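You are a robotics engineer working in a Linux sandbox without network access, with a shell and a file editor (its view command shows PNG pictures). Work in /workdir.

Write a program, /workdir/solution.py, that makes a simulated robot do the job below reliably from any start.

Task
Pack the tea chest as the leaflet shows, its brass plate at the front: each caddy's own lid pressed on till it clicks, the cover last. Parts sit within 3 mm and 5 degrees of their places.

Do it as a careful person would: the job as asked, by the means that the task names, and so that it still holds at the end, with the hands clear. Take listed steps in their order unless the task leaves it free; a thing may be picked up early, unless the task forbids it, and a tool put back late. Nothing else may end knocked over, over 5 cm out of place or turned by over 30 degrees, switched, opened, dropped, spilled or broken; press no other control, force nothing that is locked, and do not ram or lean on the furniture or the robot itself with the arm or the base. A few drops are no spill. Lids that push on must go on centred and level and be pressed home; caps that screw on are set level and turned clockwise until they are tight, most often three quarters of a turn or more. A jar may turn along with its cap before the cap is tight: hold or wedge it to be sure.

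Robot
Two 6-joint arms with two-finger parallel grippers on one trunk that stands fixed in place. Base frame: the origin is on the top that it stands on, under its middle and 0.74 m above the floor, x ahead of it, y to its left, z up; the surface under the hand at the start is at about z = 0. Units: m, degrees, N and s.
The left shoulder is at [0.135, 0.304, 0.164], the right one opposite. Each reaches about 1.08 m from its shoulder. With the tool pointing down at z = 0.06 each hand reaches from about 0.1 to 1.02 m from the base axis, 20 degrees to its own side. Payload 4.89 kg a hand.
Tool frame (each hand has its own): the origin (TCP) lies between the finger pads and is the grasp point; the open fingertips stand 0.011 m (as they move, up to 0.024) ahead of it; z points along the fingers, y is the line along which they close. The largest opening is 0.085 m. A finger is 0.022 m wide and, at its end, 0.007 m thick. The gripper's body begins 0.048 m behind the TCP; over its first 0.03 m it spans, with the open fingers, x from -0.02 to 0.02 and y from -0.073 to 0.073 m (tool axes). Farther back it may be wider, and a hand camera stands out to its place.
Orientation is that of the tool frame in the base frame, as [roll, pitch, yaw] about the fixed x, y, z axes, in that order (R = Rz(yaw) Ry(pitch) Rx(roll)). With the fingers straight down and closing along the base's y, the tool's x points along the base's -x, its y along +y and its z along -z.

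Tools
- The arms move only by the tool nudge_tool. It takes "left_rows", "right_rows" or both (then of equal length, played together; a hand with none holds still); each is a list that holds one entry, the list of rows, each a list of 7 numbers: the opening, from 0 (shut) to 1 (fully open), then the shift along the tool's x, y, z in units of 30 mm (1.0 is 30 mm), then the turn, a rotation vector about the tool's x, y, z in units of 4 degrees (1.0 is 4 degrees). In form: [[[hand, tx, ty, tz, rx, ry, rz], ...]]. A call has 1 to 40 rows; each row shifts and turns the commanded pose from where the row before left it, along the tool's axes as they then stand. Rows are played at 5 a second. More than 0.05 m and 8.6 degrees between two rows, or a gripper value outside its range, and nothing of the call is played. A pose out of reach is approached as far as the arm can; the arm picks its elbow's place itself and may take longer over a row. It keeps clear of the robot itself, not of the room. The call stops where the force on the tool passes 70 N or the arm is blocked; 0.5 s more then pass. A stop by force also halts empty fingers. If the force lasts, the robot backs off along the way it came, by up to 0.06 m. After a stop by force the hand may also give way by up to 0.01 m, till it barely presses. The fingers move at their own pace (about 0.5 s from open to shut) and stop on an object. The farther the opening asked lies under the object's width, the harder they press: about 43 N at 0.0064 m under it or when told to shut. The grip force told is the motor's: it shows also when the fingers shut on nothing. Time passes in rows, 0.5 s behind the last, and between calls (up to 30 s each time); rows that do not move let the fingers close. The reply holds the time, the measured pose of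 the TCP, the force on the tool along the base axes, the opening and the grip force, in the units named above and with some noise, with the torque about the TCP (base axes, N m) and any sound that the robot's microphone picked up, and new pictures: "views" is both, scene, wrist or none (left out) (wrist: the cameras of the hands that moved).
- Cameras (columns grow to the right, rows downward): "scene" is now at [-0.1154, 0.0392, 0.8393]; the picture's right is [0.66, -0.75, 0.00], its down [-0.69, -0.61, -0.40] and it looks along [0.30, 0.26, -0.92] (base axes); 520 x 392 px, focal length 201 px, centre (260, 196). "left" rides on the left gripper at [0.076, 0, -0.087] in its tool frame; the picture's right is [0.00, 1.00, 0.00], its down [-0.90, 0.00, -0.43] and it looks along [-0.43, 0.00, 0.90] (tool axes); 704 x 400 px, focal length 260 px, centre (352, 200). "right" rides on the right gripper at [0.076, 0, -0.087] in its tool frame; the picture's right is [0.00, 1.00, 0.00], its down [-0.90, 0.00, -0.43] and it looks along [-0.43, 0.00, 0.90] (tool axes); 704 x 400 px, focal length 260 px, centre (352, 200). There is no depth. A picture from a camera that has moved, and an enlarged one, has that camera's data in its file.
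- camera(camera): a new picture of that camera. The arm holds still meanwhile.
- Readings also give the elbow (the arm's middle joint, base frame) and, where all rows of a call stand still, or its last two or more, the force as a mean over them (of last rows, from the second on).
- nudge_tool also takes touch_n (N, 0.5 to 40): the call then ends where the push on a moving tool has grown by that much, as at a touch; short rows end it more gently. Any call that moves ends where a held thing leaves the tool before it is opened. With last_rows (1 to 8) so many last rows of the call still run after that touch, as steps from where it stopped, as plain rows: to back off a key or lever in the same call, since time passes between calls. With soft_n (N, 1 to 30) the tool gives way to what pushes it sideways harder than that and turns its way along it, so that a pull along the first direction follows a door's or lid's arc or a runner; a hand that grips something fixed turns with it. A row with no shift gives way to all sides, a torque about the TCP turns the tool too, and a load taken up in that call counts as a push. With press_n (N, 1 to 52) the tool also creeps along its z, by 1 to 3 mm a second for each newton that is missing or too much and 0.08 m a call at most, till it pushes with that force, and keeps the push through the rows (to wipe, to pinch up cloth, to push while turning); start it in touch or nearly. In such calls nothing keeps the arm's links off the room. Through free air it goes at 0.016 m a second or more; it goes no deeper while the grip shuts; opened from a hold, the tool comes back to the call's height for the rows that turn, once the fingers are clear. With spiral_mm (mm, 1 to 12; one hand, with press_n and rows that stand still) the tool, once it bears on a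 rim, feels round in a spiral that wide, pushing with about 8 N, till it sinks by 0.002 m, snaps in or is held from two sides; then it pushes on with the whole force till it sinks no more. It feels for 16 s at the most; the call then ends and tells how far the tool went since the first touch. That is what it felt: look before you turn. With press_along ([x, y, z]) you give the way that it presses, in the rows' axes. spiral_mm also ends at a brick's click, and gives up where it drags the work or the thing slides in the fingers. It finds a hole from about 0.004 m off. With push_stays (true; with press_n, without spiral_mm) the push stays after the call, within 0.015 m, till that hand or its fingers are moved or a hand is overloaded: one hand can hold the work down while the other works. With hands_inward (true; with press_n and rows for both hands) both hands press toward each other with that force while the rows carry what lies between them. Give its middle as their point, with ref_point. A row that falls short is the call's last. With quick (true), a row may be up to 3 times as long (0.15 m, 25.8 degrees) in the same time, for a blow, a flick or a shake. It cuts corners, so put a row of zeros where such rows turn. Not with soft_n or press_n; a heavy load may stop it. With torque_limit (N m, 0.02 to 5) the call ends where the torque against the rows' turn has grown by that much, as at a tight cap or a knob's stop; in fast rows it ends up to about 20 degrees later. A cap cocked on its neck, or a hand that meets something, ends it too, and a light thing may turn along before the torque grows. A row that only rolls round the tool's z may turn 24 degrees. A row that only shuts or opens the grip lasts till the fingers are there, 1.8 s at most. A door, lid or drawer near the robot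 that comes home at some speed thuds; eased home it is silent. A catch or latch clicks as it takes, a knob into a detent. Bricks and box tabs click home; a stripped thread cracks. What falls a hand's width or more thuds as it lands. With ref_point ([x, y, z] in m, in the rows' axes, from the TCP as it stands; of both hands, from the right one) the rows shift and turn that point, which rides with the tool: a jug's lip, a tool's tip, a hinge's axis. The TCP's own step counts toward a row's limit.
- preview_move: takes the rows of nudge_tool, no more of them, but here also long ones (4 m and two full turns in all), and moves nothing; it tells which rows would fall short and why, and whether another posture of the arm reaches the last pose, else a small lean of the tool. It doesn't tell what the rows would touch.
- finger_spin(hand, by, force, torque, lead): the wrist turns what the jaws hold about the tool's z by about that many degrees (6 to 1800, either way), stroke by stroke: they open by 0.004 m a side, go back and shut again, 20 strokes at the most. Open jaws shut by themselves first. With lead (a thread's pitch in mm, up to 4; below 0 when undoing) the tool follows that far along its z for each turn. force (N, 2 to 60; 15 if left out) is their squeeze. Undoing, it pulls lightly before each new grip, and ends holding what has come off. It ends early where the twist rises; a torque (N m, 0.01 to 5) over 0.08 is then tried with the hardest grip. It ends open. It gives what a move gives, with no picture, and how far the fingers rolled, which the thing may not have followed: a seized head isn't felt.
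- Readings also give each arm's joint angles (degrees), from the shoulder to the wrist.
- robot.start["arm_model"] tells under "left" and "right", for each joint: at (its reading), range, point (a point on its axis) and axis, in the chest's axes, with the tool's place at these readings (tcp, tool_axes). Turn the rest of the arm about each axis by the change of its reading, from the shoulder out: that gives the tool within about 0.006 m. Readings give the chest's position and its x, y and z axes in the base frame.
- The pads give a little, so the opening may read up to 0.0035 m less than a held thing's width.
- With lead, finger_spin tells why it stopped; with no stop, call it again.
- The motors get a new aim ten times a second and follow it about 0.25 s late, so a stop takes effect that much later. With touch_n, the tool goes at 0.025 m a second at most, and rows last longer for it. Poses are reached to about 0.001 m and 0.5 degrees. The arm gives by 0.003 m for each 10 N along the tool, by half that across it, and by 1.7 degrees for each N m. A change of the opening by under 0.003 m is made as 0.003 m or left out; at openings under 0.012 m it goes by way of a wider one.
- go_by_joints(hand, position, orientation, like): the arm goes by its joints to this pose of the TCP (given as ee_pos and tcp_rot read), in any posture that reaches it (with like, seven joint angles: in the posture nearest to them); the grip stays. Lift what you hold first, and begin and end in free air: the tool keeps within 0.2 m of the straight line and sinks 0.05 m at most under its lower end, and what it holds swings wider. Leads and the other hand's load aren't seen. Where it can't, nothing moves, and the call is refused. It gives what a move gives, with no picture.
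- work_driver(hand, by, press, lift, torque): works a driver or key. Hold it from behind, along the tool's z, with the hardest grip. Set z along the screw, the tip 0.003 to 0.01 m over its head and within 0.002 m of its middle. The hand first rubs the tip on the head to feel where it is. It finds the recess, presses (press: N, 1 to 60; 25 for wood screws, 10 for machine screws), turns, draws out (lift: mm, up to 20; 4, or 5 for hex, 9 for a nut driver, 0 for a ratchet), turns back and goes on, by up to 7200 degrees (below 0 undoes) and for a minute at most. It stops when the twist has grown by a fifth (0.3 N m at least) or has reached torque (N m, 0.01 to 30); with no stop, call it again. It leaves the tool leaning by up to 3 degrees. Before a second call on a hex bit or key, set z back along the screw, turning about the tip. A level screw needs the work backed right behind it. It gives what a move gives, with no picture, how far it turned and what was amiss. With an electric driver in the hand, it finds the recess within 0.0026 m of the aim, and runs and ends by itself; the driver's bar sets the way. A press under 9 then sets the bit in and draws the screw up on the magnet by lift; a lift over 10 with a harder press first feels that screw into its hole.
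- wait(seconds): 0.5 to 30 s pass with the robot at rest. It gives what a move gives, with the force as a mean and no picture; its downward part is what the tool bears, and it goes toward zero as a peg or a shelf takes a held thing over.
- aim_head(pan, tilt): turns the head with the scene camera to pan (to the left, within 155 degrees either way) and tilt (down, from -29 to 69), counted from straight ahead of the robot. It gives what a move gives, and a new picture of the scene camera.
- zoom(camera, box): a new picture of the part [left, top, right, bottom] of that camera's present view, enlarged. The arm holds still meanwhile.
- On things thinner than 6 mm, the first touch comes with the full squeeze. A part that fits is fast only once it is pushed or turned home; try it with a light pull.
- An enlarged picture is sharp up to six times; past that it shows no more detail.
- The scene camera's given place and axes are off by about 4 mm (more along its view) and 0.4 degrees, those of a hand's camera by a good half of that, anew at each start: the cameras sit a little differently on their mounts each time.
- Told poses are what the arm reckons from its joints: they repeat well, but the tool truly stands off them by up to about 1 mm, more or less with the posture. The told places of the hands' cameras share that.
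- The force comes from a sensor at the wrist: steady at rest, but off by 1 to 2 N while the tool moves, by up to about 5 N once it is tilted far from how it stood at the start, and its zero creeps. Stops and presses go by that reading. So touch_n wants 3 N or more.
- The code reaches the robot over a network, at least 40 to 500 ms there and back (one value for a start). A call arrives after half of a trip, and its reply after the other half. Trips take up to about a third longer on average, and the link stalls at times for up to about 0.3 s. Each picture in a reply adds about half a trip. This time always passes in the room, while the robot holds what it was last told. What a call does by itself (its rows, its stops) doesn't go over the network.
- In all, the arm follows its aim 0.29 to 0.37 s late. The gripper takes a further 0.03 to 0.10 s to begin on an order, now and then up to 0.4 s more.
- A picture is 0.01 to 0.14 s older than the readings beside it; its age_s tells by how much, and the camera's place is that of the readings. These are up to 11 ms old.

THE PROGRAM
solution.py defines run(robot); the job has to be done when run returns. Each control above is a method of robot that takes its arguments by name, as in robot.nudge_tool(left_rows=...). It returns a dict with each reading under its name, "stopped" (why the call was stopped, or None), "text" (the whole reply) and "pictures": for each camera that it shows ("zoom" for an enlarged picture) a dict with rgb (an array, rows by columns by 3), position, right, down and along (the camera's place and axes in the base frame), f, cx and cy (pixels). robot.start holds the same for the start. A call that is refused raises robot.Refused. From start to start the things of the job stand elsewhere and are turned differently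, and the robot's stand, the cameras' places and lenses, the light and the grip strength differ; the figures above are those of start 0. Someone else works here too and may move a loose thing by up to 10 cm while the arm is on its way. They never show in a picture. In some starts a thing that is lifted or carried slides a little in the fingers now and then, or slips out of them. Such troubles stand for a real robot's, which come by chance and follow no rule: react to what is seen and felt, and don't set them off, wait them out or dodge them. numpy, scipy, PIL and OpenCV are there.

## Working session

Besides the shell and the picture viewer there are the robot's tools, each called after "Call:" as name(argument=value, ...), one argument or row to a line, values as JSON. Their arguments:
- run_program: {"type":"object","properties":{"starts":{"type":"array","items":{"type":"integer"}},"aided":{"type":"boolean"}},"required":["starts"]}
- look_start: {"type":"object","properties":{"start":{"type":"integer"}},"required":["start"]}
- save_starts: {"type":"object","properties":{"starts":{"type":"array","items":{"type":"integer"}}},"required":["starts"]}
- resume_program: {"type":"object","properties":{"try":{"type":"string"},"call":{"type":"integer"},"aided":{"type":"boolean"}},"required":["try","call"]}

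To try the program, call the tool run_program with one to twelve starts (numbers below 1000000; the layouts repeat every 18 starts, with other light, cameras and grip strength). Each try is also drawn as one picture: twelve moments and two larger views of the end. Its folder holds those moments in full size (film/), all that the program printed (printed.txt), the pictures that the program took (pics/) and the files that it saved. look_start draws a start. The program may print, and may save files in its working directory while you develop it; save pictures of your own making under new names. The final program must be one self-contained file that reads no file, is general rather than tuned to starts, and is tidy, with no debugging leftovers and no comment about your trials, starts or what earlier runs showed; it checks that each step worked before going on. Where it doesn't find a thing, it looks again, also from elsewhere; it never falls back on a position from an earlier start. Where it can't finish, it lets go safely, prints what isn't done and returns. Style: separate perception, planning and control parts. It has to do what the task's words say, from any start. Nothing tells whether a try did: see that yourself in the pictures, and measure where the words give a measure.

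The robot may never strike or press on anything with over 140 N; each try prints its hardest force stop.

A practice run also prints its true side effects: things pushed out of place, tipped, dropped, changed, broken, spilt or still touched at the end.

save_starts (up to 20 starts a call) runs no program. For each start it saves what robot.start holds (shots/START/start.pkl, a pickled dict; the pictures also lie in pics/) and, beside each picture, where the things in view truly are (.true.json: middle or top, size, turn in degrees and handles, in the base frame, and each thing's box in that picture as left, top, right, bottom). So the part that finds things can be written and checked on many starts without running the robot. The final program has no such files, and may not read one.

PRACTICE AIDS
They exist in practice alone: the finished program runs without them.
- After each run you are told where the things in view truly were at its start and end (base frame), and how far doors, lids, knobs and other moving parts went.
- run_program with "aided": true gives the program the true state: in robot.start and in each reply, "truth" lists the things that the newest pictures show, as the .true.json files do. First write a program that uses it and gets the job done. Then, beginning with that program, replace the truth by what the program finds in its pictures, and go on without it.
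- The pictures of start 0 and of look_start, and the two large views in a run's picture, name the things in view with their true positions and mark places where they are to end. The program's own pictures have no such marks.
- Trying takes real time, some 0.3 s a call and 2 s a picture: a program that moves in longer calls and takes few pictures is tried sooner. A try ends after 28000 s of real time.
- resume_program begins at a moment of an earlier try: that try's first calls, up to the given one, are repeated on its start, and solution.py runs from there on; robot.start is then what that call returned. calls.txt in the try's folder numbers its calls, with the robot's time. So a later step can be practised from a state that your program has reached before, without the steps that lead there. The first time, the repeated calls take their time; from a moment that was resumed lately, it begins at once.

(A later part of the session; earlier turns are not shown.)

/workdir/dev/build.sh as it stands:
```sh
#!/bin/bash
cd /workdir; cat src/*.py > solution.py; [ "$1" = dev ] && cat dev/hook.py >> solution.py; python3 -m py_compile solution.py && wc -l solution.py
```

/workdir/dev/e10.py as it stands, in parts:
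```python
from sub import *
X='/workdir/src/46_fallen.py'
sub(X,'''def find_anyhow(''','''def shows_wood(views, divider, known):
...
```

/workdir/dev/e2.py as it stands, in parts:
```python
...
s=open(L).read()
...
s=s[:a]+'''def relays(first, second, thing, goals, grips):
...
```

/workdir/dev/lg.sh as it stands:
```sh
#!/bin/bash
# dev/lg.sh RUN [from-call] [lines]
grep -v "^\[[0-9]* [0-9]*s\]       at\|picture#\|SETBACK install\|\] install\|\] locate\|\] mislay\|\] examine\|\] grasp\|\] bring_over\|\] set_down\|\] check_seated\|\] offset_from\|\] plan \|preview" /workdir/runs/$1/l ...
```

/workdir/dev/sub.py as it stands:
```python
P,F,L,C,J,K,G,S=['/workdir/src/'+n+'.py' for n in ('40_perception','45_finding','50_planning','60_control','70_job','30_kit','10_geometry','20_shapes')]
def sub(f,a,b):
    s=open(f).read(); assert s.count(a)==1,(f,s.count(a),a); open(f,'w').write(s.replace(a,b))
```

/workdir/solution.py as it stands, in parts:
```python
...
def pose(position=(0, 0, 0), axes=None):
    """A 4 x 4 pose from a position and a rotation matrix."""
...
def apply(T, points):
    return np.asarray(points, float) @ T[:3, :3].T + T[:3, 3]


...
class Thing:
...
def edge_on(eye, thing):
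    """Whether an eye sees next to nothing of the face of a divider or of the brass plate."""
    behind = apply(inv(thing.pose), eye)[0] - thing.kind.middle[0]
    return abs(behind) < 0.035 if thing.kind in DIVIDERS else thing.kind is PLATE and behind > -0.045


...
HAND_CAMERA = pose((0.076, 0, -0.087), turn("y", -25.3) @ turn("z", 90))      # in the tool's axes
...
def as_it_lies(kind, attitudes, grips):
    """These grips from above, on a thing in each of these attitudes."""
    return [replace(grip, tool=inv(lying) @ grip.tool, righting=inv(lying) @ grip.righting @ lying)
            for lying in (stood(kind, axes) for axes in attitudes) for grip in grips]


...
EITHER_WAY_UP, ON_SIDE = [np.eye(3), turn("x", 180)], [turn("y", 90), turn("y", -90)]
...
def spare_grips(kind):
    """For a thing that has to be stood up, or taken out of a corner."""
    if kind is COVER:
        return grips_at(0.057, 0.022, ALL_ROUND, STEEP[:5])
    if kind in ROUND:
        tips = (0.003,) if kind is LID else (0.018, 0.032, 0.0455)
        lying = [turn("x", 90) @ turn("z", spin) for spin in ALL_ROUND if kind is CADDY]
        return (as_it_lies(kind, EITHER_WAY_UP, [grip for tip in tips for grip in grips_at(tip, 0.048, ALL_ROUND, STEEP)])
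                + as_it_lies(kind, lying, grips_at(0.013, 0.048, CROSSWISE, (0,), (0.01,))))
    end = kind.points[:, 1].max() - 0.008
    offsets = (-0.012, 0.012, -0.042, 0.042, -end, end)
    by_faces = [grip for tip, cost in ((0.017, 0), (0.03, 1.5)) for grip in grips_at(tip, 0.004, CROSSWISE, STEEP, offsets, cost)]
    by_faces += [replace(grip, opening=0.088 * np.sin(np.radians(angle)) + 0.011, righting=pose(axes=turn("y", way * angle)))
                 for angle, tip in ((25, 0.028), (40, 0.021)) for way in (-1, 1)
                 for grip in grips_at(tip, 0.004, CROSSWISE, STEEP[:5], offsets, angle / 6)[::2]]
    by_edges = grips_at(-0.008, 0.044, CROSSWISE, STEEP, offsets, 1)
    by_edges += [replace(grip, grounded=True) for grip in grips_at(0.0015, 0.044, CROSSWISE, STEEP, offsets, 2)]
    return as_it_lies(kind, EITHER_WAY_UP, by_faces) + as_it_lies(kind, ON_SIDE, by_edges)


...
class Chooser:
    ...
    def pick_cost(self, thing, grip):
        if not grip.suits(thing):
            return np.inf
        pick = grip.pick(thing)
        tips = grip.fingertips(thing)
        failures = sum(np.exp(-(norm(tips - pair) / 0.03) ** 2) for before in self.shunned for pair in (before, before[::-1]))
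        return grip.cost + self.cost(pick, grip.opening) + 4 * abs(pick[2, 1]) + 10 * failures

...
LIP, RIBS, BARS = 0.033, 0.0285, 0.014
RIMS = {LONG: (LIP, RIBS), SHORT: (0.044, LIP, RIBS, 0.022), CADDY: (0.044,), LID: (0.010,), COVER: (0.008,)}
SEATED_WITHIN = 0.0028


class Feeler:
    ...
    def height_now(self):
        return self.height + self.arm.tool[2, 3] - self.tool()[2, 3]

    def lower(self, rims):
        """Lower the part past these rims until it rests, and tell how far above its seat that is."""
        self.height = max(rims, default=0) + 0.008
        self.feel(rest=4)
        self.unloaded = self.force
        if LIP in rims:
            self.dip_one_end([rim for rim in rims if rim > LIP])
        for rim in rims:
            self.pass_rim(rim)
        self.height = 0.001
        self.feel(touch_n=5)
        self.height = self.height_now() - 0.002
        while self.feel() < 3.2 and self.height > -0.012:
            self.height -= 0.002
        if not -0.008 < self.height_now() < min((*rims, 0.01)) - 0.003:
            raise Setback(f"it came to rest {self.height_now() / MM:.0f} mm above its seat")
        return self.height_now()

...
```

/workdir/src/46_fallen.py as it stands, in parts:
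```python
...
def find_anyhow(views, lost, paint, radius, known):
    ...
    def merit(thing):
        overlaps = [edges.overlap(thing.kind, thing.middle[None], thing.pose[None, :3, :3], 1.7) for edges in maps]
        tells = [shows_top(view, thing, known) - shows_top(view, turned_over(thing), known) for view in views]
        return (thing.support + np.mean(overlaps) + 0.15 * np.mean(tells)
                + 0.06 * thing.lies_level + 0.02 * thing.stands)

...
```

```bash
cd /workdir; cat > dev/e11.py <<'EOF'
from sub import *
sub(C, '''        if not -0.008 < self.height_now() < min((*rims, 0.01)) - 0.003:
''', '''        highest = JAMMED_WITHIN if LIP in rims else min((*rims, 0.01)) - 0.003
        if not -0.008 < self.height_now() < highest:
''')
sub(C, '''SEATED_WITHIN = 0.0028
''', '''SEATED_WITHIN = 0.0028
JAMMED_WITHIN = 0.018       # a divider that is held askew jams in its grooves, and comes free once it is let go of
''')
sub(L, "+ 10 * failures", "+ 3.5 * failures")
sub('/workdir/src/46_fallen.py', "0.02 * thing.stands)", "0.03 * thing.pose[2, 2])")
sub(L, '''    return as_it_lies(kind, EITHER_WAY_UP, by_faces) + as_it_lies(kind, ON_SIDE, by_edges)
''', '''    by_edges = [replace(grip, cost=grip.cost + 3 * edge_on(apply(grip.tool, HAND_CAMERA[:3, 3]), Thing(kind, pose())))
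                for grip in as_it_lies(kind, ON_SIDE, by_edges)]
    return as_it_lies(kind, EITHER_WAY_UP, by_faces) + by_edges
''')
EOF
cd dev && python3 e11.py; cd ..; dev/build.sh dev; python3 - <<'EOF'
import sys; sys.path.insert(0,'/workdir')
import os; os.chdir('/tmp')
import solution as s, numpy as np
for k in (s.SHORT,):
    g=[x for x in s.spare_grips(k) if x.width>0.04 and not x.grounded]
    for x in g[:108:12]: print(np.round(s.apply(x.tool,s.HAND_CAMERA[:3,3])*1000), np.round(x.way,2), round(x.cost,1))
EOF
grep -n "preview_move" -A0 dev/*.py | head -3; cat dev/t_plan.py | head -40 | cut -c1-200
```

```text
2608 solution.py
[-98.  64.  22.] [ 1.  0. -0.] 1.2
[-78.  89.  22.] [ 1.  -0.3 -0. ] 1.2
[-117.   33.   22.] [ 1.   0.3 -0. ] 1.2
[-51. 101.  22.] [ 0.9 -0.5 -0. ] 1.2
[-127.    7.   22.] [ 0.9  0.5 -0. ] 1.2
[-21. 113.  22.] [ 0.7 -0.7  0. ] 4.2
[-128.  -29.   22.] [ 0.7  0.7 -0. ] 1.2
[ 12. 116.  22.] [ 0.5 -0.9  0. ] 4.2
[-120.  -64.   22.] [ 0.5  0.9 -0. ] 1.2
dev/collect.py:36:        t=s.robot.preview_move(**{s.side+'_rows':[s.rows(P)]})['text']
--
dev/hook.py:18:            if name == 'preview_move' and 'every row' not in r['text']: _log('   preview', list(k)[0][:1], r['text'][r['text'].find('(row'):][:70])
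import sys,glob,time,pickle
for f in sorted(glob.glob('/workdir/src/*.py')): exec(compile(open(f).read(),f,'exec'))
np.set_printoptions(precision=2,suppress=True,linewidth=170)
KINDS={k.name:k for k in (CHEST,PLATE,RACK,FULL_RACK,LONG,SHORT,CADDY,LID,COVER)}
class R:
    Refused=KeyError
    start={f'{s}_{k}':v for s,y in (('left',.3),('right',-.3)) for k,v in dict(ee_pos=[.5,y,.3],tcp_rot=[180,0,180],finger_gap=.085,wrist_force=[0,0,0],wrist_torque=[0,0,0],**{'joint angles':[0]*7}).i
class V:
    def frames(s,p): return np.ones(1,bool)
Arm.can_follow=lambda s,l:True
Job.calibrate=lambda s,a:None
def _take(s,arm,*p): s.other(arm).station=max(s.other(arm).station,s.other(arm).reach.station_clear_of(p)); arm.station=0; s.arm=arm
Job.take=_take; Job.examine=lambda s,n:s.labels_read.add(n); Job.survey=lambda s,*a:[V()]
def is_bare(*a): return True
def mk(W,packed):
    j=Job(R()); j.things=dict(W); j.note('chest',j.things['chest']); j.packed=set(packed); return j
def lean(T): return f"{np.degrees(np.arcsin(np.clip(T[2,0],-1,1))):.0f}/{np.degrees(np.arcsin(np.clip(T[2,1],-1,1))):.0f}y{yaw_of(T):.0f}"
def solve(j,name,most=7):
    part=next(p for p in LEAFLET if p.name==name); out=[]
    for _ in range(most):
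        if j.things[name].stands: j.labels_read.add(name)
        m=next(filter(None,j.options(part)),None)
        if not m: out.append('STUCK drags %d'%sum(len(list(j.chooser(a,name,[j.things[name].middle]).nudges(j.things[name],(.015,.03,.045)))) for a in j.arms_for(j.things[name].middle))); break
        txt=''
        while True:
            txt+=f"{m.arm.side[0]}:w{m.carry.grip.width*1000:.0f}{'g'*m.carry.grip.grounded}{'R%.0f'%tilt_of(m.carry.grip.righting) if m.carry.grip.rights else ''} {lean(m.carry.pick)}>{lean(m.carry.d
            if not m.onward: break
            m=m.onward
        g=j.pose_of(m.base)@m.seat; j.note(m.name,j.things[m.name].at(g))
        if m.base not in (None,'rack'): out.append('SEAT'); j.packed.add(name); break
        out.append(f"{'' if m.name==name else m.name+'>'}{m.base or 'tab'} "+txt)
    return out
if __name__=='__main__':
    RES={**pickle.load(open('keep/r1.pkl','rb')),**pickle.load(open('keep/r2.pkl','rb'))}
    for n in eval(sys.argv[1]):
        if n not in RES: continue
        name,p,W,packed=RES[n]; W={k:Thing(KINDS[a],b) for k,(a,b) in W.items()}
        part=next(q for q in LEAFLET if q.name==name); W[name]=Thing(part.kind,p)
        if part.kind is LID: c=name.replace('lid','caddy'); W[c]=Thing(CADDY,W['chest'].pose@at_height(part.seat,FLOOR)); packed={*packed,c}
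        t0=time.time(); print(n,name[:8],f"t{tilt_of(p):.0f} z{W[name].middle[2]*1000:.0f}",' | '.join(solve(j:=mk(W,packed),name)+(solve(j,'second short divider') if name[0]=='f' and 'second short di
```

Call:
run_program(
  starts=[72,73,74,75,76,77,78,79,80,81,82,83],
)

```text
start 72: the program ran to its end; ended at 1113 s after 776 calls; force stops 0; side effects: none; picture: runs/040_start72/film.png
truly, at the start (base frame, m): green tea caddy middle [0.223, 0.137, 0.03], turned -2.0 degrees; red tea caddy middle [0.061, 0.156, 0.03], turned 16.0 degrees; yellow tea caddy middle [0.242, 0.204, 0.03], turned -90.0 degrees; blue tea caddy middle [0.101, 0.233, 0.03], turned -81.0 degrees; white tea caddy middle [0.183, 0.057, 0.03], turned -105.0 degrees; black tea caddy middle [0.135, 0.147, 0.03], turned -99.0 degrees; chest cover middle [0.339, 0.668, 0.037], turned -96.0 degrees; green caddy lid middle [0.288, 0.023, 0.008], turned -91.0 degrees; red caddy lid middle [0.31, 0.221, 0.008], turned -100.0 degrees; yellow caddy lid middle [0.374, 0.298, 0.008], turned -9.0 degrees; blue caddy lid middle [0.38, 0.133, 0.008], turned -95.0 degrees; white caddy lid middle [0.392, 0.22, 0.008], turned -87.0 degrees; black caddy lid middle [0.374, 0.388, 0.008], turned -83.0 degrees; leaflet middle [0.537, 0.42, 0.133], turned -90.0 degrees; leaflet middle [0.543, -0.065, 0.133], turned -90.0 degrees; tea glass middle [0.395, -0.125, 0.053], turned -90.0 degrees
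truly, at the end (base frame, m): long divider middle [0.239, 0.384, 0.03], turned 90.0 degrees; short divider middle [0.239, 0.414, 0.03], turned -180.0 degrees; short divider middle [0.239, 0.356, 0.03], turned -180.0 degrees; green tea caddy middle [0.267, 0.443, 0.038], turned -89.0 degrees; red tea caddy middle [0.268, 0.384, 0.038], turned -90.0 degrees; yellow tea caddy middle [0.268, 0.328, 0.038], turned -89.0 degrees; blue tea caddy middle [0.209, 0.443, 0.038], turned -90.0 degrees; white tea caddy middle [0.21, 0.386, 0.038], turned -89.0 degrees; chest cover middle [0.238, 0.385, 0.071], turned -90.0 degrees; green caddy lid middle [0.267, 0.443, 0.066], turned -46.0 degrees; red caddy lid middle [0.268, 0.384, 0.066], turned -146.0 degrees; yellow caddy lid middle [0.268, 0.328, 0.066], turned -54.0 degrees; blue caddy lid middle [0.209, 0.443, 0.066], turned 40.0 degrees; white caddy lid middle [0.21, 0.386, 0.066], turned 48.0 degrees; black caddy lid middle [0.21, 0.327, 0.066], turned -37.0 degrees; tea chest middle [0.238, 0.385, 0.021], turned -90.0 degrees
blue lid: the right arm stopped: stopped in row 4 (left hand): the arm was blocked (arm near the other arm); the commanded pose is now the measured one
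The tea chest is packed.
16 done real 985 cpu 34 sim 1113 calls 776 pics 96

start 73: the program ran to its end; ended at 1143 s after 699 calls; force stops 0; side effects: none; picture: runs/040_start73/film.png
truly, at the start (base frame, m): long divider middle [0.287, 0.62, 0.026], turned -90.0 degrees; short divider middle [0.247, 0.62, 0.026], turned -90.0 degrees; short divider middle [0.207, 0.62, 0.026], turned -90.0 degrees; green tea caddy middle [0.289, 0.148, 0.03], turned -81.0 degrees; red tea caddy middle [0.122, 0.161, 0.03], turned -88.0 degrees; yellow tea caddy middle [0.291, 0.241, 0.03], turned -83.0 degrees; blue tea caddy middle [0.162, 0.347, 0.03], turned -84.0 degrees; white tea caddy middle [0.202, 0.036, 0.03], turned -119.0 degrees; black tea caddy middle [0.197, 0.146, 0.03], turned -78.0 degrees; chest cover middle [0.414, 0.61, 0.037], turned -95.0 degrees; green caddy lid middle [0.299, 0.019, 0.008], turned -52.0 degrees; red caddy lid middle [0.375, 0.225, 0.008], turned -101.0 degrees; yellow caddy lid middle [0.433, 0.304, 0.008], turned -103.0 degrees; blue caddy lid middle [0.393, 0.149, 0.008], turned -95.0 degrees; white caddy lid middle [0.457, 0.225, 0.008], turned -81.0 degrees; black caddy lid middle [0.434, 0.453, 0.008], turned -110.0 degrees
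truly, at the end (base frame, m): long divider middle [0.289, 0.384, 0.03], turned -90.0 degrees; short divider middle [0.289, 0.413, 0.03], turned 180.0 degrees; short divider middle [0.289, 0.355, 0.03], turned 180.0 degrees; green tea caddy middle [0.318, 0.443, 0.038], turned -91.0 degrees; red tea caddy middle [0.319, 0.384, 0.038], turned -90.0 degrees; yellow tea caddy middle [0.318, 0.326, 0.038], turned -90.0 degrees; blue tea caddy middle [0.26, 0.443, 0.038], turned -89.0 degrees; white tea caddy middle [0.26, 0.385, 0.038], turned -90.0 degrees; black tea caddy middle [0.261, 0.327, 0.038], turned -91.0 degrees; chest cover middle [0.288, 0.384, 0.071], turned -90.0 degrees; green caddy lid middle [0.318, 0.443, 0.066], turned -8.0 degrees; red caddy lid middle [0.319, 0.384, 0.066], turned -56.0 degrees; yellow caddy lid middle [0.318, 0.326, 0.066], turned -62.0 degrees; blue caddy lid middle [0.26, 0.443, 0.066], turned -141.0 degrees; white caddy lid middle [0.26, 0.385, 0.066], turned -36.0 degrees; black caddy lid middle [0.261, 0.327, 0.066], turned -110.0 degrees
yellow lid: the fingers did not close on it
The tea chest is packed.
16 done real 999 cpu 50 sim 1143 calls 699 pics 94

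start 74: the program ran to its end; ended at 1216 s after 761 calls; force stops 0; side effects: none; picture: runs/040_start74/film.png
truly, at the start (base frame, m): long divider middle [0.287, 0.62, 0.026], turned -90.0 degrees; short divider middle [0.247, 0.62, 0.026], turned -90.0 degrees; green tea caddy middle [0.294, 0.144, 0.03], turned -80.0 degrees; red tea caddy middle [0.108, 0.195, 0.03], turned -62.0 degrees; yellow tea caddy middle [0.293, 0.239, 0.03], turned -93.0 degrees; blue tea caddy middle [0.209, 0.233, 0.03], turned -73.0 degrees; white tea caddy middle [0.227, 0.048, 0.03], turned -38.0 degrees; black tea caddy middle [0.214, 0.139, 0.03], turned -77.0 degrees; chest cover middle [0.384, 0.649, 0.037], turned -83.0 degrees; green caddy lid middle [0.333, 0.067, 0.008], turned -80.0 degrees; red caddy lid middle [0.36, 0.233, 0.008], turned -85.0 degrees; yellow caddy lid middle [0.429, 0.311, 0.008], turned -87.0 degrees; blue caddy lid middle [0.397, 0.147, 0.008], turned -80.0 degrees; white caddy lid middle [0.445, 0.223, 0.008], turned -72.0 degrees; black caddy lid middle [0.408, 0.477, 0.008], turned -116.0 degrees; leaflet middle [0.593, -0.065, 0.133], turned -90.0 degrees
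truly, at the end (base frame, m): long divider middle [0.29, 0.383, 0.03], turned -92.0 degrees; short divider middle [0.291, 0.412, 0.03], turned 178.0 degrees; short divider middle [0.289, 0.354, 0.03], turned 178.0 degrees; green tea caddy middle [0.321, 0.44, 0.038], turned -92.0 degrees; red tea caddy middle [0.319, 0.383, 0.038], turned -92.0 degrees; yellow tea caddy middle [0.318, 0.324, 0.038], turned -91.0 degrees; blue tea caddy middle [0.262, 0.442, 0.038], turned -92.0 degrees; white tea caddy middle [0.26, 0.384, 0.038], turned -92.0 degrees; black tea caddy middle [0.259, 0.327, 0.038], turned -92.0 degrees; chest cover middle [0.29, 0.383, 0.071], turned -92.0 degrees; green caddy lid middle [0.321, 0.44, 0.066], turned -36.0 degrees; red caddy lid middle [0.319, 0.383, 0.066], turned 2.0 degrees; yellow caddy lid middle [0.318, 0.324, 0.066], turned -44.0 degrees; blue caddy lid middle [0.262, 0.442, 0.066], turned -37.0 degrees; white caddy lid middle [0.26, 0.384, 0.066], turned -29.0 degrees; black caddy lid middle [0.259, 0.327, 0.066], turned -72.0 degrees
The tea chest is packed.
16 done real 1082 cpu 43 sim 1215 calls 761 pics 97

start 75: the program ran to its end; ended at 938 s after 624 calls; force stops 0; side effects: none; picture: runs/040_start75/film.png
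truly, at the start (base frame, m): long divider middle [0.287, 0.22, 0.026], turned -90.0 degrees; short divider middle [0.247, 0.22, 0.026], turned -90.0 degrees; short divider middle [0.207, 0.22, 0.026], turned -90.0 degrees; green tea caddy middle [0.292, -0.246, 0.03], turned -93.0 degrees; red tea caddy middle [0.114, -0.221, 0.03], turned -59.0 degrees; yellow tea caddy middle [0.293, -0.151, 0.03], turned -89.0 degrees; blue tea caddy middle [0.148, -0.084, 0.03], turned -125.0 degrees; white tea caddy middle [0.192, -0.337, 0.03], turned -92.0 degrees; black tea caddy middle [0.206, -0.162, 0.03], turned -106.0 degrees; chest cover middle [0.394, 0.247, 0.037], turned -82.0 degrees; green caddy lid middle [0.356, -0.374, 0.008], turned -74.0 degrees; red caddy lid middle [0.364, -0.178, 0.008], turned -91.0 degrees; yellow caddy lid middle [0.43, -0.1, 0.008], turned -98.0 degrees; blue caddy lid middle [0.366, -0.298, 0.008], turned -72.0 degrees; white caddy lid middle [0.442, -0.217, 0.008], turned -91.0 degrees; black caddy lid middle [0.403, 0.06, 0.008], turned -62.0 degrees
truly, at the end (base frame, m): long divider middle [0.286, -0.014, 0.03], turned -90.0 degrees; short divider middle [0.285, 0.015, 0.03], turned 180.0 degrees; short divider middle [0.285, -0.043, 0.03], turned -180.0 degrees; green tea caddy middle [0.313, 0.044, 0.038], turned -90.0 degrees; red tea caddy middle [0.315, -0.014, 0.038], turned -90.0 degrees; yellow tea caddy middle [0.315, -0.072, 0.038], turned -90.0 degrees; blue tea caddy middle [0.256, 0.043, 0.038], turned -89.0 degrees; white tea caddy middle [0.257, -0.015, 0.038], turned -90.0 degrees; black tea caddy middle [0.257, -0.073, 0.038], turned -90.0 degrees; chest cover middle [0.285, -0.014, 0.071], turned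 -90.0 degrees; green caddy lid middle [0.313, 0.044, 0.066], turned -74.0 degrees; red caddy lid middle [0.315, -0.014, 0.066], turned -136.0 degrees; yellow caddy lid middle [0.315, -0.072, 0.066], turned -54.0 degrees; blue caddy lid middle [0.256, 0.043, 0.066], turned -28.0 degrees; white caddy lid middle [0.257, -0.015, 0.066], turned -46.0 degrees; black caddy lid middle [0.257, -0.073, 0.066], turned -17.0 degrees
The tea chest is packed.
16 done real 848 cpu 32 sim 938 calls 624 pics 84

start 76: the program ran to its end; ended at 733 s after 634 calls; force stops 0; side effects: none; picture: runs/040_start76/film.png
truly, at the start (base frame, m): long divider middle [0.287, 0.22, 0.026], turned -90.0 degrees; short divider middle [0.247, 0.22, 0.026], turned -90.0 degrees; short divider middle [0.207, 0.22, 0.026], turned -90.0 degrees; green tea caddy middle [0.285, -0.24, 0.03], turned -86.0 degrees; yellow tea caddy middle [0.285, -0.168, 0.03], turned -99.0 degrees; blue tea caddy middle [0.135, -0.069, 0.03], turned -78.0 degrees; white tea caddy middle [0.273, -0.34, 0.03], turned -104.0 degrees; black tea caddy middle [0.2, -0.18, 0.03], turned -121.0 degrees; chest cover middle [0.4, 0.222, 0.037], turned -92.0 degrees; green caddy lid middle [0.456, -0.308, 0.008], turned -89.0 degrees; red caddy lid middle [0.366, -0.166, 0.008], turned -91.0 degrees; yellow caddy lid middle [0.436, -0.112, 0.008], turned -81.0 degrees; blue caddy lid middle [0.373, -0.271, 0.008], turned -87.0 degrees; white caddy lid middle [0.435, -0.183, 0.008], turned -99.0 degrees; black caddy lid middle [0.413, -0.015, 0.008], turned -71.0 degrees; leaflet middle [0.593, -0.465, 0.133], turned -90.0 degrees
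truly, at the end (base frame, m): long divider middle [0.285, -0.015, 0.03], turned -90.0 degrees; short divider middle [0.285, 0.014, 0.03], turned 180.0 degrees; short divider middle [0.286, -0.044, 0.03], turned -180.0 degrees; green tea caddy middle [0.315, 0.042, 0.038], turned -90.0 degrees; red tea caddy middle [0.315, -0.015, 0.038], turned -93.0 degrees; yellow tea caddy middle [0.315, -0.074, 0.038], turned -91.0 degrees; blue tea caddy middle [0.256, 0.042, 0.038], turned -89.0 degrees; white tea caddy middle [0.257, -0.017, 0.038], turned -89.0 degrees; black tea caddy middle [0.257, -0.074, 0.038], turned -91.0 degrees; chest cover middle [0.286, -0.015, 0.071], turned -90.0 degrees; green caddy lid middle [0.315, 0.042, 0.067], turned -44.0 degrees; red caddy lid middle [0.315, -0.015, 0.066], turned -46.0 degrees; yellow caddy lid middle [0.315, -0.074, 0.066], turned -81.0 degrees; blue caddy lid middle [0.256, 0.042, 0.066], turned -34.0 degrees; white caddy lid middle [0.257, -0.017, 0.066], turned -54.0 degrees; black caddy lid middle [0.257, -0.074, 0.066], turned -26.0 degrees
The tea chest is packed.
16 done real 710 cpu 31 sim 733 calls 634 pics 84

start 77: the program ran to its end; ended at 814 s after 636 calls; force stops 0; side effects: none; picture: runs/040_start77/film.png
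truly, at the start (base frame, m): long divider middle [0.287, 0.22, 0.026], turned -90.0 degrees; short divider middle [0.247, 0.22, 0.026], turned -90.0 degrees; short divider middle [0.207, 0.22, 0.026], turned -90.0 degrees; green tea caddy middle [0.298, -0.258, 0.03], turned -83.0 degrees; red tea caddy middle [0.119, -0.219, 0.03], turned -73.0 degrees; yellow tea caddy middle [0.282, -0.177, 0.03], turned -89.0 degrees; blue tea caddy middle [0.118, -0.109, 0.03], turned -86.0 degrees; white tea caddy middle [0.293, -0.344, 0.03], turned -92.0 degrees; black tea caddy middle [0.196, -0.16, 0.03], turned -68.0 degrees; chest cover middle [0.383, 0.329, 0.037], turned 93.0 degrees; green caddy lid middle [0.367, -0.345, 0.008], turned -83.0 degrees; red caddy lid middle [0.383, -0.182, 0.008], turned -92.0 degrees; yellow caddy lid middle [0.443, -0.1, 0.008], turned 172.0 degrees; blue caddy lid middle [0.4, -0.269, 0.008], turned -98.0 degrees; white caddy lid middle [0.447, -0.18, 0.008], turned -90.0 degrees; black caddy lid middle [0.44, -0.007, 0.008], turned -105.0 degrees
truly, at the end (base frame, m): long divider middle [0.289, -0.014, 0.03], turned 90.0 degrees; short divider middle [0.289, 0.015, 0.03], turned 0.0 degrees; short divider middle [0.289, -0.043, 0.03], turned 0.0 degrees; green tea caddy middle [0.318, 0.043, 0.038], turned -90.0 degrees; red tea caddy middle [0.319, -0.014, 0.038], turned -90.0 degrees; yellow tea caddy middle [0.319, -0.073, 0.038], turned -90.0 degrees; blue tea caddy middle [0.26, 0.043, 0.038], turned -89.0 degrees; white tea caddy middle [0.26, -0.015, 0.038], turned -89.0 degrees; black tea caddy middle [0.26, -0.072, 0.038], turned -90.0 degrees; chest cover middle [0.289, -0.014, 0.071], turned 90.0 degrees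; green caddy lid middle [0.318, 0.043, 0.066], turned -125.0 degrees; red caddy lid middle [0.319, -0.014, 0.066], turned -137.0 degrees; yellow caddy lid middle [0.319, -0.073, 0.066], turned 127.0 degrees; blue caddy lid middle [0.26, 0.043, 0.066], turned -143.0 degrees; white caddy lid middle [0.26, -0.015, 0.066], turned -135.0 degrees; black caddy lid middle [0.26, -0.072, 0.066], turned -59.0 degrees
green lid: it caught on a rim
The tea chest is packed.
16 done real 764 cpu 32 sim 814 calls 636 pics 85

start 78: the simulator could not run this start; take another

start 79: the program ran to its end; ended at 1317 s after 821 calls; force stops 0; side effects: none; picture: runs/040_start79/film.png
truly, at the start (base frame, m): long divider middle [0.287, 0.67, 0.026], turned -90.0 degrees; short divider middle [0.247, 0.67, 0.026], turned -90.0 degrees; short divider middle [0.207, 0.67, 0.026], turned -90.0 degrees; green tea caddy middle [0.302, 0.204, 0.03], turned -95.0 degrees; red tea caddy middle [0.091, 0.168, 0.03], turned -69.0 degrees; yellow tea caddy middle [0.298, 0.285, 0.03], turned -81.0 degrees; blue tea caddy middle [0.156, 0.3, 0.03], turned -79.0 degrees; white tea caddy middle [0.266, 0.124, 0.03], turned -54.0 degrees; black tea caddy middle [0.188, 0.172, 0.03], turned -88.0 degrees; chest cover middle [0.385, 0.643, 0.037], turned -90.0 degrees; green caddy lid middle [0.442, 0.133, 0.008], turned -92.0 degrees; red caddy lid middle [0.375, 0.285, 0.008], turned -8.0 degrees; yellow caddy lid middle [0.408, 0.355, 0.008], turned 92.0 degrees; blue caddy lid middle [0.392, 0.203, 0.008], turned -90.0 degrees; white caddy lid middle [0.448, 0.271, 0.008], turned -96.0 degrees; black caddy lid middle [0.405, 0.43, 0.008], turned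 -111.0 degrees
truly, at the end (base frame, m): long divider middle [0.286, 0.433, 0.03], turned -89.0 degrees; short divider middle [0.286, 0.463, 0.03], turned -179.0 degrees; short divider middle [0.286, 0.405, 0.03], turned -179.0 degrees; green tea caddy middle [0.312, 0.491, 0.038], turned -88.0 degrees; red tea caddy middle [0.315, 0.434, 0.038], turned -87.0 degrees; yellow tea caddy middle [0.316, 0.373, 0.038], turned -88.0 degrees; blue tea caddy middle [0.253, 0.49, 0.038], turned -78.0 degrees; black tea caddy middle [0.258, 0.375, 0.038], turned -89.0 degrees; chest cover middle [0.286, 0.434, 0.071], turned -89.0 degrees; green caddy lid middle [0.312, 0.491, 0.066], turned -129.0 degrees; red caddy lid middle [0.315, 0.434, 0.066], turned -5.0 degrees; yellow caddy lid middle [0.316, 0.373, 0.066], turned 139.0 degrees; blue caddy lid middle [0.253, 0.49, 0.066], turned -33.0 degrees; white caddy lid middle [0.257, 0.431, 0.066], turned -140.0 degrees; black caddy lid middle [0.258, 0.375, 0.066], turned -155.0 degrees; tea chest middle [0.286, 0.434, 0.021], turned -89.0 degrees
blue lid: the blue lid was not where it had been
cover: it did not go home
cover: the left arm stopped: stopped in row 1 (left hand): the held thing left the tool; the commanded pose is now the measured one
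The tea chest is packed.
16 done real 1248 cpu 104 sim 1316 calls 821 pics 113

start 80: the simulator could not run this start; take another

start 81: the program ran to its end; ended at 1018 s after 652 calls; force stops 0; side effects: none; picture: runs/040_start81/film.png
truly, at the start (base frame, m): long divider middle [0.337, 0.67, 0.026], turned -90.0 degrees; short divider middle [0.297, 0.67, 0.026], turned -90.0 degrees; short divider middle [0.257, 0.67, 0.026], turned -90.0 degrees; green tea caddy middle [0.337, 0.2, 0.03], turned -90.0 degrees; red tea caddy middle [0.177, 0.161, 0.03], turned -86.0 degrees; yellow tea caddy middle [0.332, 0.289, 0.03], turned -90.0 degrees; blue tea caddy middle [0.21, 0.306, 0.03], turned -76.0 degrees; white tea caddy middle [0.276, 0.099, 0.03], turned -80.0 degrees; black tea caddy middle [0.254, 0.2, 0.03], turned -90.0 degrees; chest cover middle [0.431, 0.669, 0.037], turned -96.0 degrees; green caddy lid middle [0.495, 0.105, 0.008], turned -105.0 degrees; red caddy lid middle [0.429, 0.284, 0.008], turned -96.0 degrees; yellow caddy lid middle [0.449, 0.364, 0.008], turned -96.0 degrees; blue caddy lid middle [0.431, 0.189, 0.008], turned -76.0 degrees; white caddy lid middle [0.511, 0.242, 0.008], turned -112.0 degrees; black caddy lid middle [0.45, 0.43, 0.008], turned -90.0 degrees
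truly, at the end (base frame, m): long divider middle [0.339, 0.436, 0.03], turned -90.0 degrees; short divider middle [0.34, 0.465, 0.03], turned 180.0 degrees; short divider middle [0.339, 0.407, 0.03], turned 179.0 degrees; green tea caddy middle [0.369, 0.493, 0.038], turned -90.0 degrees; red tea caddy middle [0.369, 0.435, 0.038], turned -91.0 degrees; yellow tea caddy middle [0.369, 0.378, 0.038], turned -91.0 degrees; blue tea caddy middle [0.311, 0.494, 0.038], turned -89.0 degrees; white tea caddy middle [0.31, 0.437, 0.038], turned -89.0 degrees; black tea caddy middle [0.311, 0.377, 0.038], turned -91.0 degrees; chest cover middle [0.339, 0.435, 0.071], turned -90.0 degrees; green caddy lid middle [0.369, 0.493, 0.066], turned -60.0 degrees; red caddy lid middle [0.369, 0.435, 0.066], turned -52.0 degrees; yellow caddy lid middle [0.369, 0.378, 0.066], turned -6.0 degrees; blue caddy lid middle [0.311, 0.494, 0.066], turned -31.0 degrees; white caddy lid middle [0.31, 0.437, 0.066], turned -66.0 degrees; black caddy lid middle [0.311, 0.377, 0.066], turned -46.0 degrees
cover: the cover was not where it had been
The tea chest is packed.
16 done real 943 cpu 62 sim 1018 calls 652 pics 93

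start 82: the program ran to its end; ended at 838 s after 638 calls; force stops 0; side effects: none; picture: runs/040_start82/film.png
truly, at the start (base frame, m): long divider middle [0.287, 0.22, 0.026], turned -90.0 degrees; short divider middle [0.247, 0.22, 0.026], turned -90.0 degrees; short divider middle [0.207, 0.22, 0.026], turned -90.0 degrees; green tea caddy middle [0.296, -0.259, 0.03], turned -90.0 degrees; red tea caddy middle [0.075, -0.249, 0.03], turned -75.0 degrees; yellow tea caddy middle [0.28, -0.162, 0.03], turned -83.0 degrees; blue tea caddy middle [0.159, -0.075, 0.03], turned -105.0 degrees; white tea caddy middle [0.203, -0.335, 0.03], turned -67.0 degrees; black tea caddy middle [0.211, -0.24, 0.03], turned -115.0 degrees; chest cover middle [0.389, 0.218, 0.037], turned -85.0 degrees; green caddy lid middle [0.367, -0.349, 0.008], turned -105.0 degrees; red caddy lid middle [0.373, -0.179, 0.008], turned -87.0 degrees; yellow caddy lid middle [0.436, -0.107, 0.008], turned -72.0 degrees; blue caddy lid middle [0.397, -0.259, 0.008], turned -79.0 degrees; white caddy lid middle [0.447, -0.18, 0.008], turned -90.0 degrees; black caddy lid middle [0.42, 0.04, 0.008], turned -106.0 degrees
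truly, at the end (base frame, m): long divider middle [0.289, -0.016, 0.03], turned -90.0 degrees; short divider middle [0.289, 0.013, 0.03], turned 0.0 degrees; short divider middle [0.289, -0.045, 0.03], turned 0.0 degrees; green tea caddy middle [0.318, 0.041, 0.038], turned -90.0 degrees; red tea caddy middle [0.318, -0.016, 0.038], turned -91.0 degrees; yellow tea caddy middle [0.319, -0.075, 0.038], turned -93.0 degrees; blue tea caddy middle [0.261, 0.041, 0.038], turned -91.0 degrees; white tea caddy middle [0.26, -0.016, 0.038], turned -90.0 degrees; black tea caddy middle [0.259, -0.076, 0.038], turned -91.0 degrees; chest cover middle [0.288, -0.016, 0.071], turned -90.0 degrees; green caddy lid middle [0.318, 0.041, 0.066], turned -61.0 degrees; red caddy lid middle [0.318, -0.016, 0.066], turned -43.0 degrees; yellow caddy lid middle [0.319, -0.075, 0.066], turned -72.0 degrees; blue caddy lid middle [0.261, 0.041, 0.066], turned -34.0 degrees; white caddy lid middle [0.26, -0.016, 0.066], turned -45.0 degrees; black caddy lid middle [0.259, -0.076, 0.066], turned -60.0 degrees
green lid: it caught on a rim
The tea chest is packed.
16 done real 794 cpu 32 sim 838 calls 638 pics 85

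start 83: the program ran to its end; ended at 964 s after 643 calls; force stops 0; side effects: none; picture: runs/040_start83/film.png
truly, at the start (base frame, m): long divider middle [0.337, 0.27, 0.026], turned -90.0 degrees; short divider middle [0.297, 0.27, 0.026], turned -90.0 degrees; short divider middle [0.257, 0.27, 0.026], turned -90.0 degrees; green tea caddy middle [0.332, -0.205, 0.03], turned -180.0 degrees; red tea caddy middle [0.143, -0.246, 0.03], turned -75.0 degrees; yellow tea caddy middle [0.34, -0.12, 0.03], turned -88.0 degrees; blue tea caddy middle [0.176, -0.071, 0.03], turned -70.0 degrees; white tea caddy middle [0.245, -0.294, 0.03], turned -102.0 degrees; black tea caddy middle [0.197, -0.15, 0.03], turned -66.0 degrees; chest cover middle [0.424, 0.285, 0.037], turned -89.0 degrees; green caddy lid middle [0.422, -0.302, 0.008], turned 176.0 degrees; red caddy lid middle [0.409, -0.129, 0.008], turned -99.0 degrees; yellow caddy lid middle [0.459, -0.039, 0.008], turned -83.0 degrees; blue caddy lid middle [0.441, -0.228, 0.008], turned -94.0 degrees; white caddy lid middle [0.478, -0.157, 0.008], turned 178.0 degrees; black caddy lid middle [0.461, 0.08, 0.008], turned -101.0 degrees
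truly, at the end (base frame, m): long divider middle [0.336, 0.033, 0.03], turned -90.0 degrees; short divider middle [0.336, 0.062, 0.03], turned 180.0 degrees; short divider middle [0.337, 0.004, 0.03], turned -180.0 degrees; green tea caddy middle [0.365, 0.091, 0.038], turned -90.0 degrees; red tea caddy middle [0.366, 0.033, 0.038], turned -90.0 degrees; yellow tea caddy middle [0.366, -0.026, 0.038], turned -90.0 degrees; blue tea caddy middle [0.309, 0.091, 0.038], turned -90.0 degrees; white tea caddy middle [0.308, 0.032, 0.038], turned -89.0 degrees; black tea caddy middle [0.308, -0.025, 0.038], turned -89.0 degrees; chest cover middle [0.336, 0.033, 0.071], turned -90.0 degrees; green caddy lid middle [0.365, 0.091, 0.066], turned 176.0 degrees; red caddy lid middle [0.366, 0.033, 0.066], turned -54.0 degrees; yellow caddy lid middle [0.366, -0.026, 0.066], turned -38.0 degrees; blue caddy lid middle [0.309, 0.091, 0.066], turned -50.0 degrees; white caddy lid middle [0.308, 0.032, 0.066], turned -137.0 degrees; black caddy lid middle [0.308, -0.025, 0.066], turned -56.0 degrees
yellow caddy: the yellow caddy was not where it had been
The tea chest is packed.
16 done real 867 cpu 52 sim 964 calls 643 pics 93
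```

```bash
cd /workdir; cat dev/lg.sh | tail -1 | cut -c180-400; grep -n "install\|SETBACK" runs/040_start79/log.txt | cut -c1-120 | awk '!s[$3$4$5]++' | head -50
```

```text
om\|\] plan \|preview" /workdir/runs/$1/log.txt | awk -v f=${2:-0} '{n=substr($1,2)+0} n>=f' | sed 's/ divider//g; s/  */ /g; s/righting/R/; s/goal tilt/gt/; s/moved\[[^]]*\]//; s/stopped stopped in/stop/; s/the force on 
17:[61 110s] install long divider
65:[103 172s] install first short divider
121:[153 250s] install second short divider
173:[199 322s] install green caddy
210:[228 365s] install red caddy
246:[256 411s] install yellow caddy
283:[285 455s] install blue caddy
324:[324 513s] install white caddy
363:[355 556s] install black caddy
400:[384 600s] install green lid
462:[443 698s] install red lid
503:[478 752s] install yellow lid
546:[515 807s] install blue lid
553:[521 815s] SETBACK examine the blue lid was not where it had been
554:[521 815s] SETBACK install the blue lid was not where it had been
607:[577 909s] install white lid
657:[621 968s] install black lid
741:[681 1051s] install cover
789:[728 1127s] SETBACK press_home it did not go home
790:[728 1127s] SETBACK install it did not go home
819:[762 1204s] SETBACK set_down the left arm stopped: stopped in row 1 (left hand): the held thing left the tool; the c
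```

```bash
cd /workdir; grep -n -B22 -A8 "arm near the other" runs/040_start72/log.txt | head -60 | cut -c1-170
```

```text
610-[584 866s]       at (209.8,441.3,92.2 y135.6 t9.8) aim [209.6 441.2  93. ] F [-0.5  0.   0.3] M [  4. -11.   0.]
611-[585 868s]       at (209.7,441.4,91.3 y135.6 t9.8) aim [209.6 441.2  91.8] F [-0.7 -0.1  0.4] M [  3. -12.   0.]
612-[586 869s]       at (209.7,441.5,90.2 y135.6 t9.8) aim [209.6 441.2  90.6] F [-0.6 -0.1  0.3] M [-1. -9.  1.]
613-[587 871s]       at (210.0,441.4,89.3 y135.6 t9.8) aim [209.6 441.2  89.4] F [-0.6 -0.1  0.2] M [ 1. -9.  0.]
614-[588 872s]    stopped stopped in row 3 (right hand): the force on the tool changed by as much as was asked; the commanded pose now l heard None gap 0.0108 0.0476
615-[588 872s]       at (209.9,441.5,84.6 y135.6 t9.8) aim [209.6 441.2  84. ] F [-0.6 -0.3  1.6] M [ 4. -9.  0.] 5
616-[589 874s]       at (209.9,441.6,84.5 y135.6 t9.9) aim [209.6 441.2  82.6] F [-0.5 -0.6  3.9] M [ 4. -3.  0.]
617-[592 878s]       at (214.7,435.4,128.6 y135.6 t9.8) aim [215.1 435.7 128.3] F [-0.6 -0.3  0. ] M [ 1. -8. -2.]
618-[592 878s]   => set_down 1.5
619-[592 878s] press_home blue lid
620-[593 878s]    preview r (row 4: the arm would meet the other arm; short by 0.005 m and 8.0 deg
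621-[594 878s]    preview r (row 2: the arm would meet the other arm; short by 0.003 m and 2.0 deg
622-[595 878s]    preview r (row 5: the arm would meet the robot's body; short by 0.003 m and 6.0 
623-[596 878s]    preview r (row 4: the arm would meet the other arm; short by 0.003 m and 5.0 deg
624-[597 878s]    preview r (row 5: the arm would meet the other arm; short by 0.002 m and 8.0 deg
625-[601 884s]    stopped stopped in row 1 (right hand): the force on the tool changed by as much as was asked; the commanded pose now l heard None gap 0.0108 0.0
626-[601 884s]       at (203.3,448.4,99.9 y135.6 t10.3) aim [203.1 448.3  95.6] F [-0.4  0.   1.3] M [  1. -11.  -1.] 4
627-[602 886s]    stopped None heard snap gap 0.0108 0.0
628-[602 886s]       at (203.6,448.7,98.4 y135.6 t10.2) aim [203.3 448.4  99.9] F [-0.9 -2.  12.1] M [-18. -18.  -2.] 15 [0.17880221511634958, 1.3877787807814457e-16, 0.9
629-[603 888s]       at (203.6,448.6,142.7 y135.6 t10.2) aim [203.6 448.7 150. ] F [-0.5 -0.5  0. ] M [ 4. -9. -3.]
630-[603 888s] check_seated blue lid
631-[603 888s] offset_from_seat blue lid
632:[605 890s]    stopped stopped in row 4 (left hand): the arm was blocked (arm near the other arm); the commanded pose is now the meas heard None gap 0.0108 0.0849
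633:[605 890s] SETBACK offset_from_seat the right arm stopped: stopped in row 4 (left hand): the arm was blocked (arm near the other arm); the commanded pose is now the m
634:[605 890s] SETBACK check_seated the right arm stopped: stopped in row 4 (left hand): the arm was blocked (arm near the other arm); the commanded pose is now the measu
635:[605 890s] SETBACK install the right arm stopped: stopped in row 4 (left hand): the arm was blocked (arm near the other arm); the commanded pose is now the measured o
636-[606 892s]       at (204.3,444.1,150.5 y128.5 t9.4) aim [204.2 444.  150.6] F [-0.7 -0.3  0.1] M [  4. -16.  -3.]
637-[606 892s] install blue lid
638-[606 892s] check_seated blue lid
639-[606 892s] offset_from_seat blue lid
640-[607 892s]    preview r (row 1: the arm would meet the other arm; short by 0.004 m and 6.0 deg
641-[608 892s]    preview r (row 1: the arm would meet the other arm; short by 0.003 m and 7.0 deg
642-[609 892s]    preview r (row 1: the arm would meet the other arm; short by 0.006 m and 6.0 deg
643-[610 892s]    preview r (row 1: the arm would meet the other arm; short by 0.002 m and 7.0 deg
```

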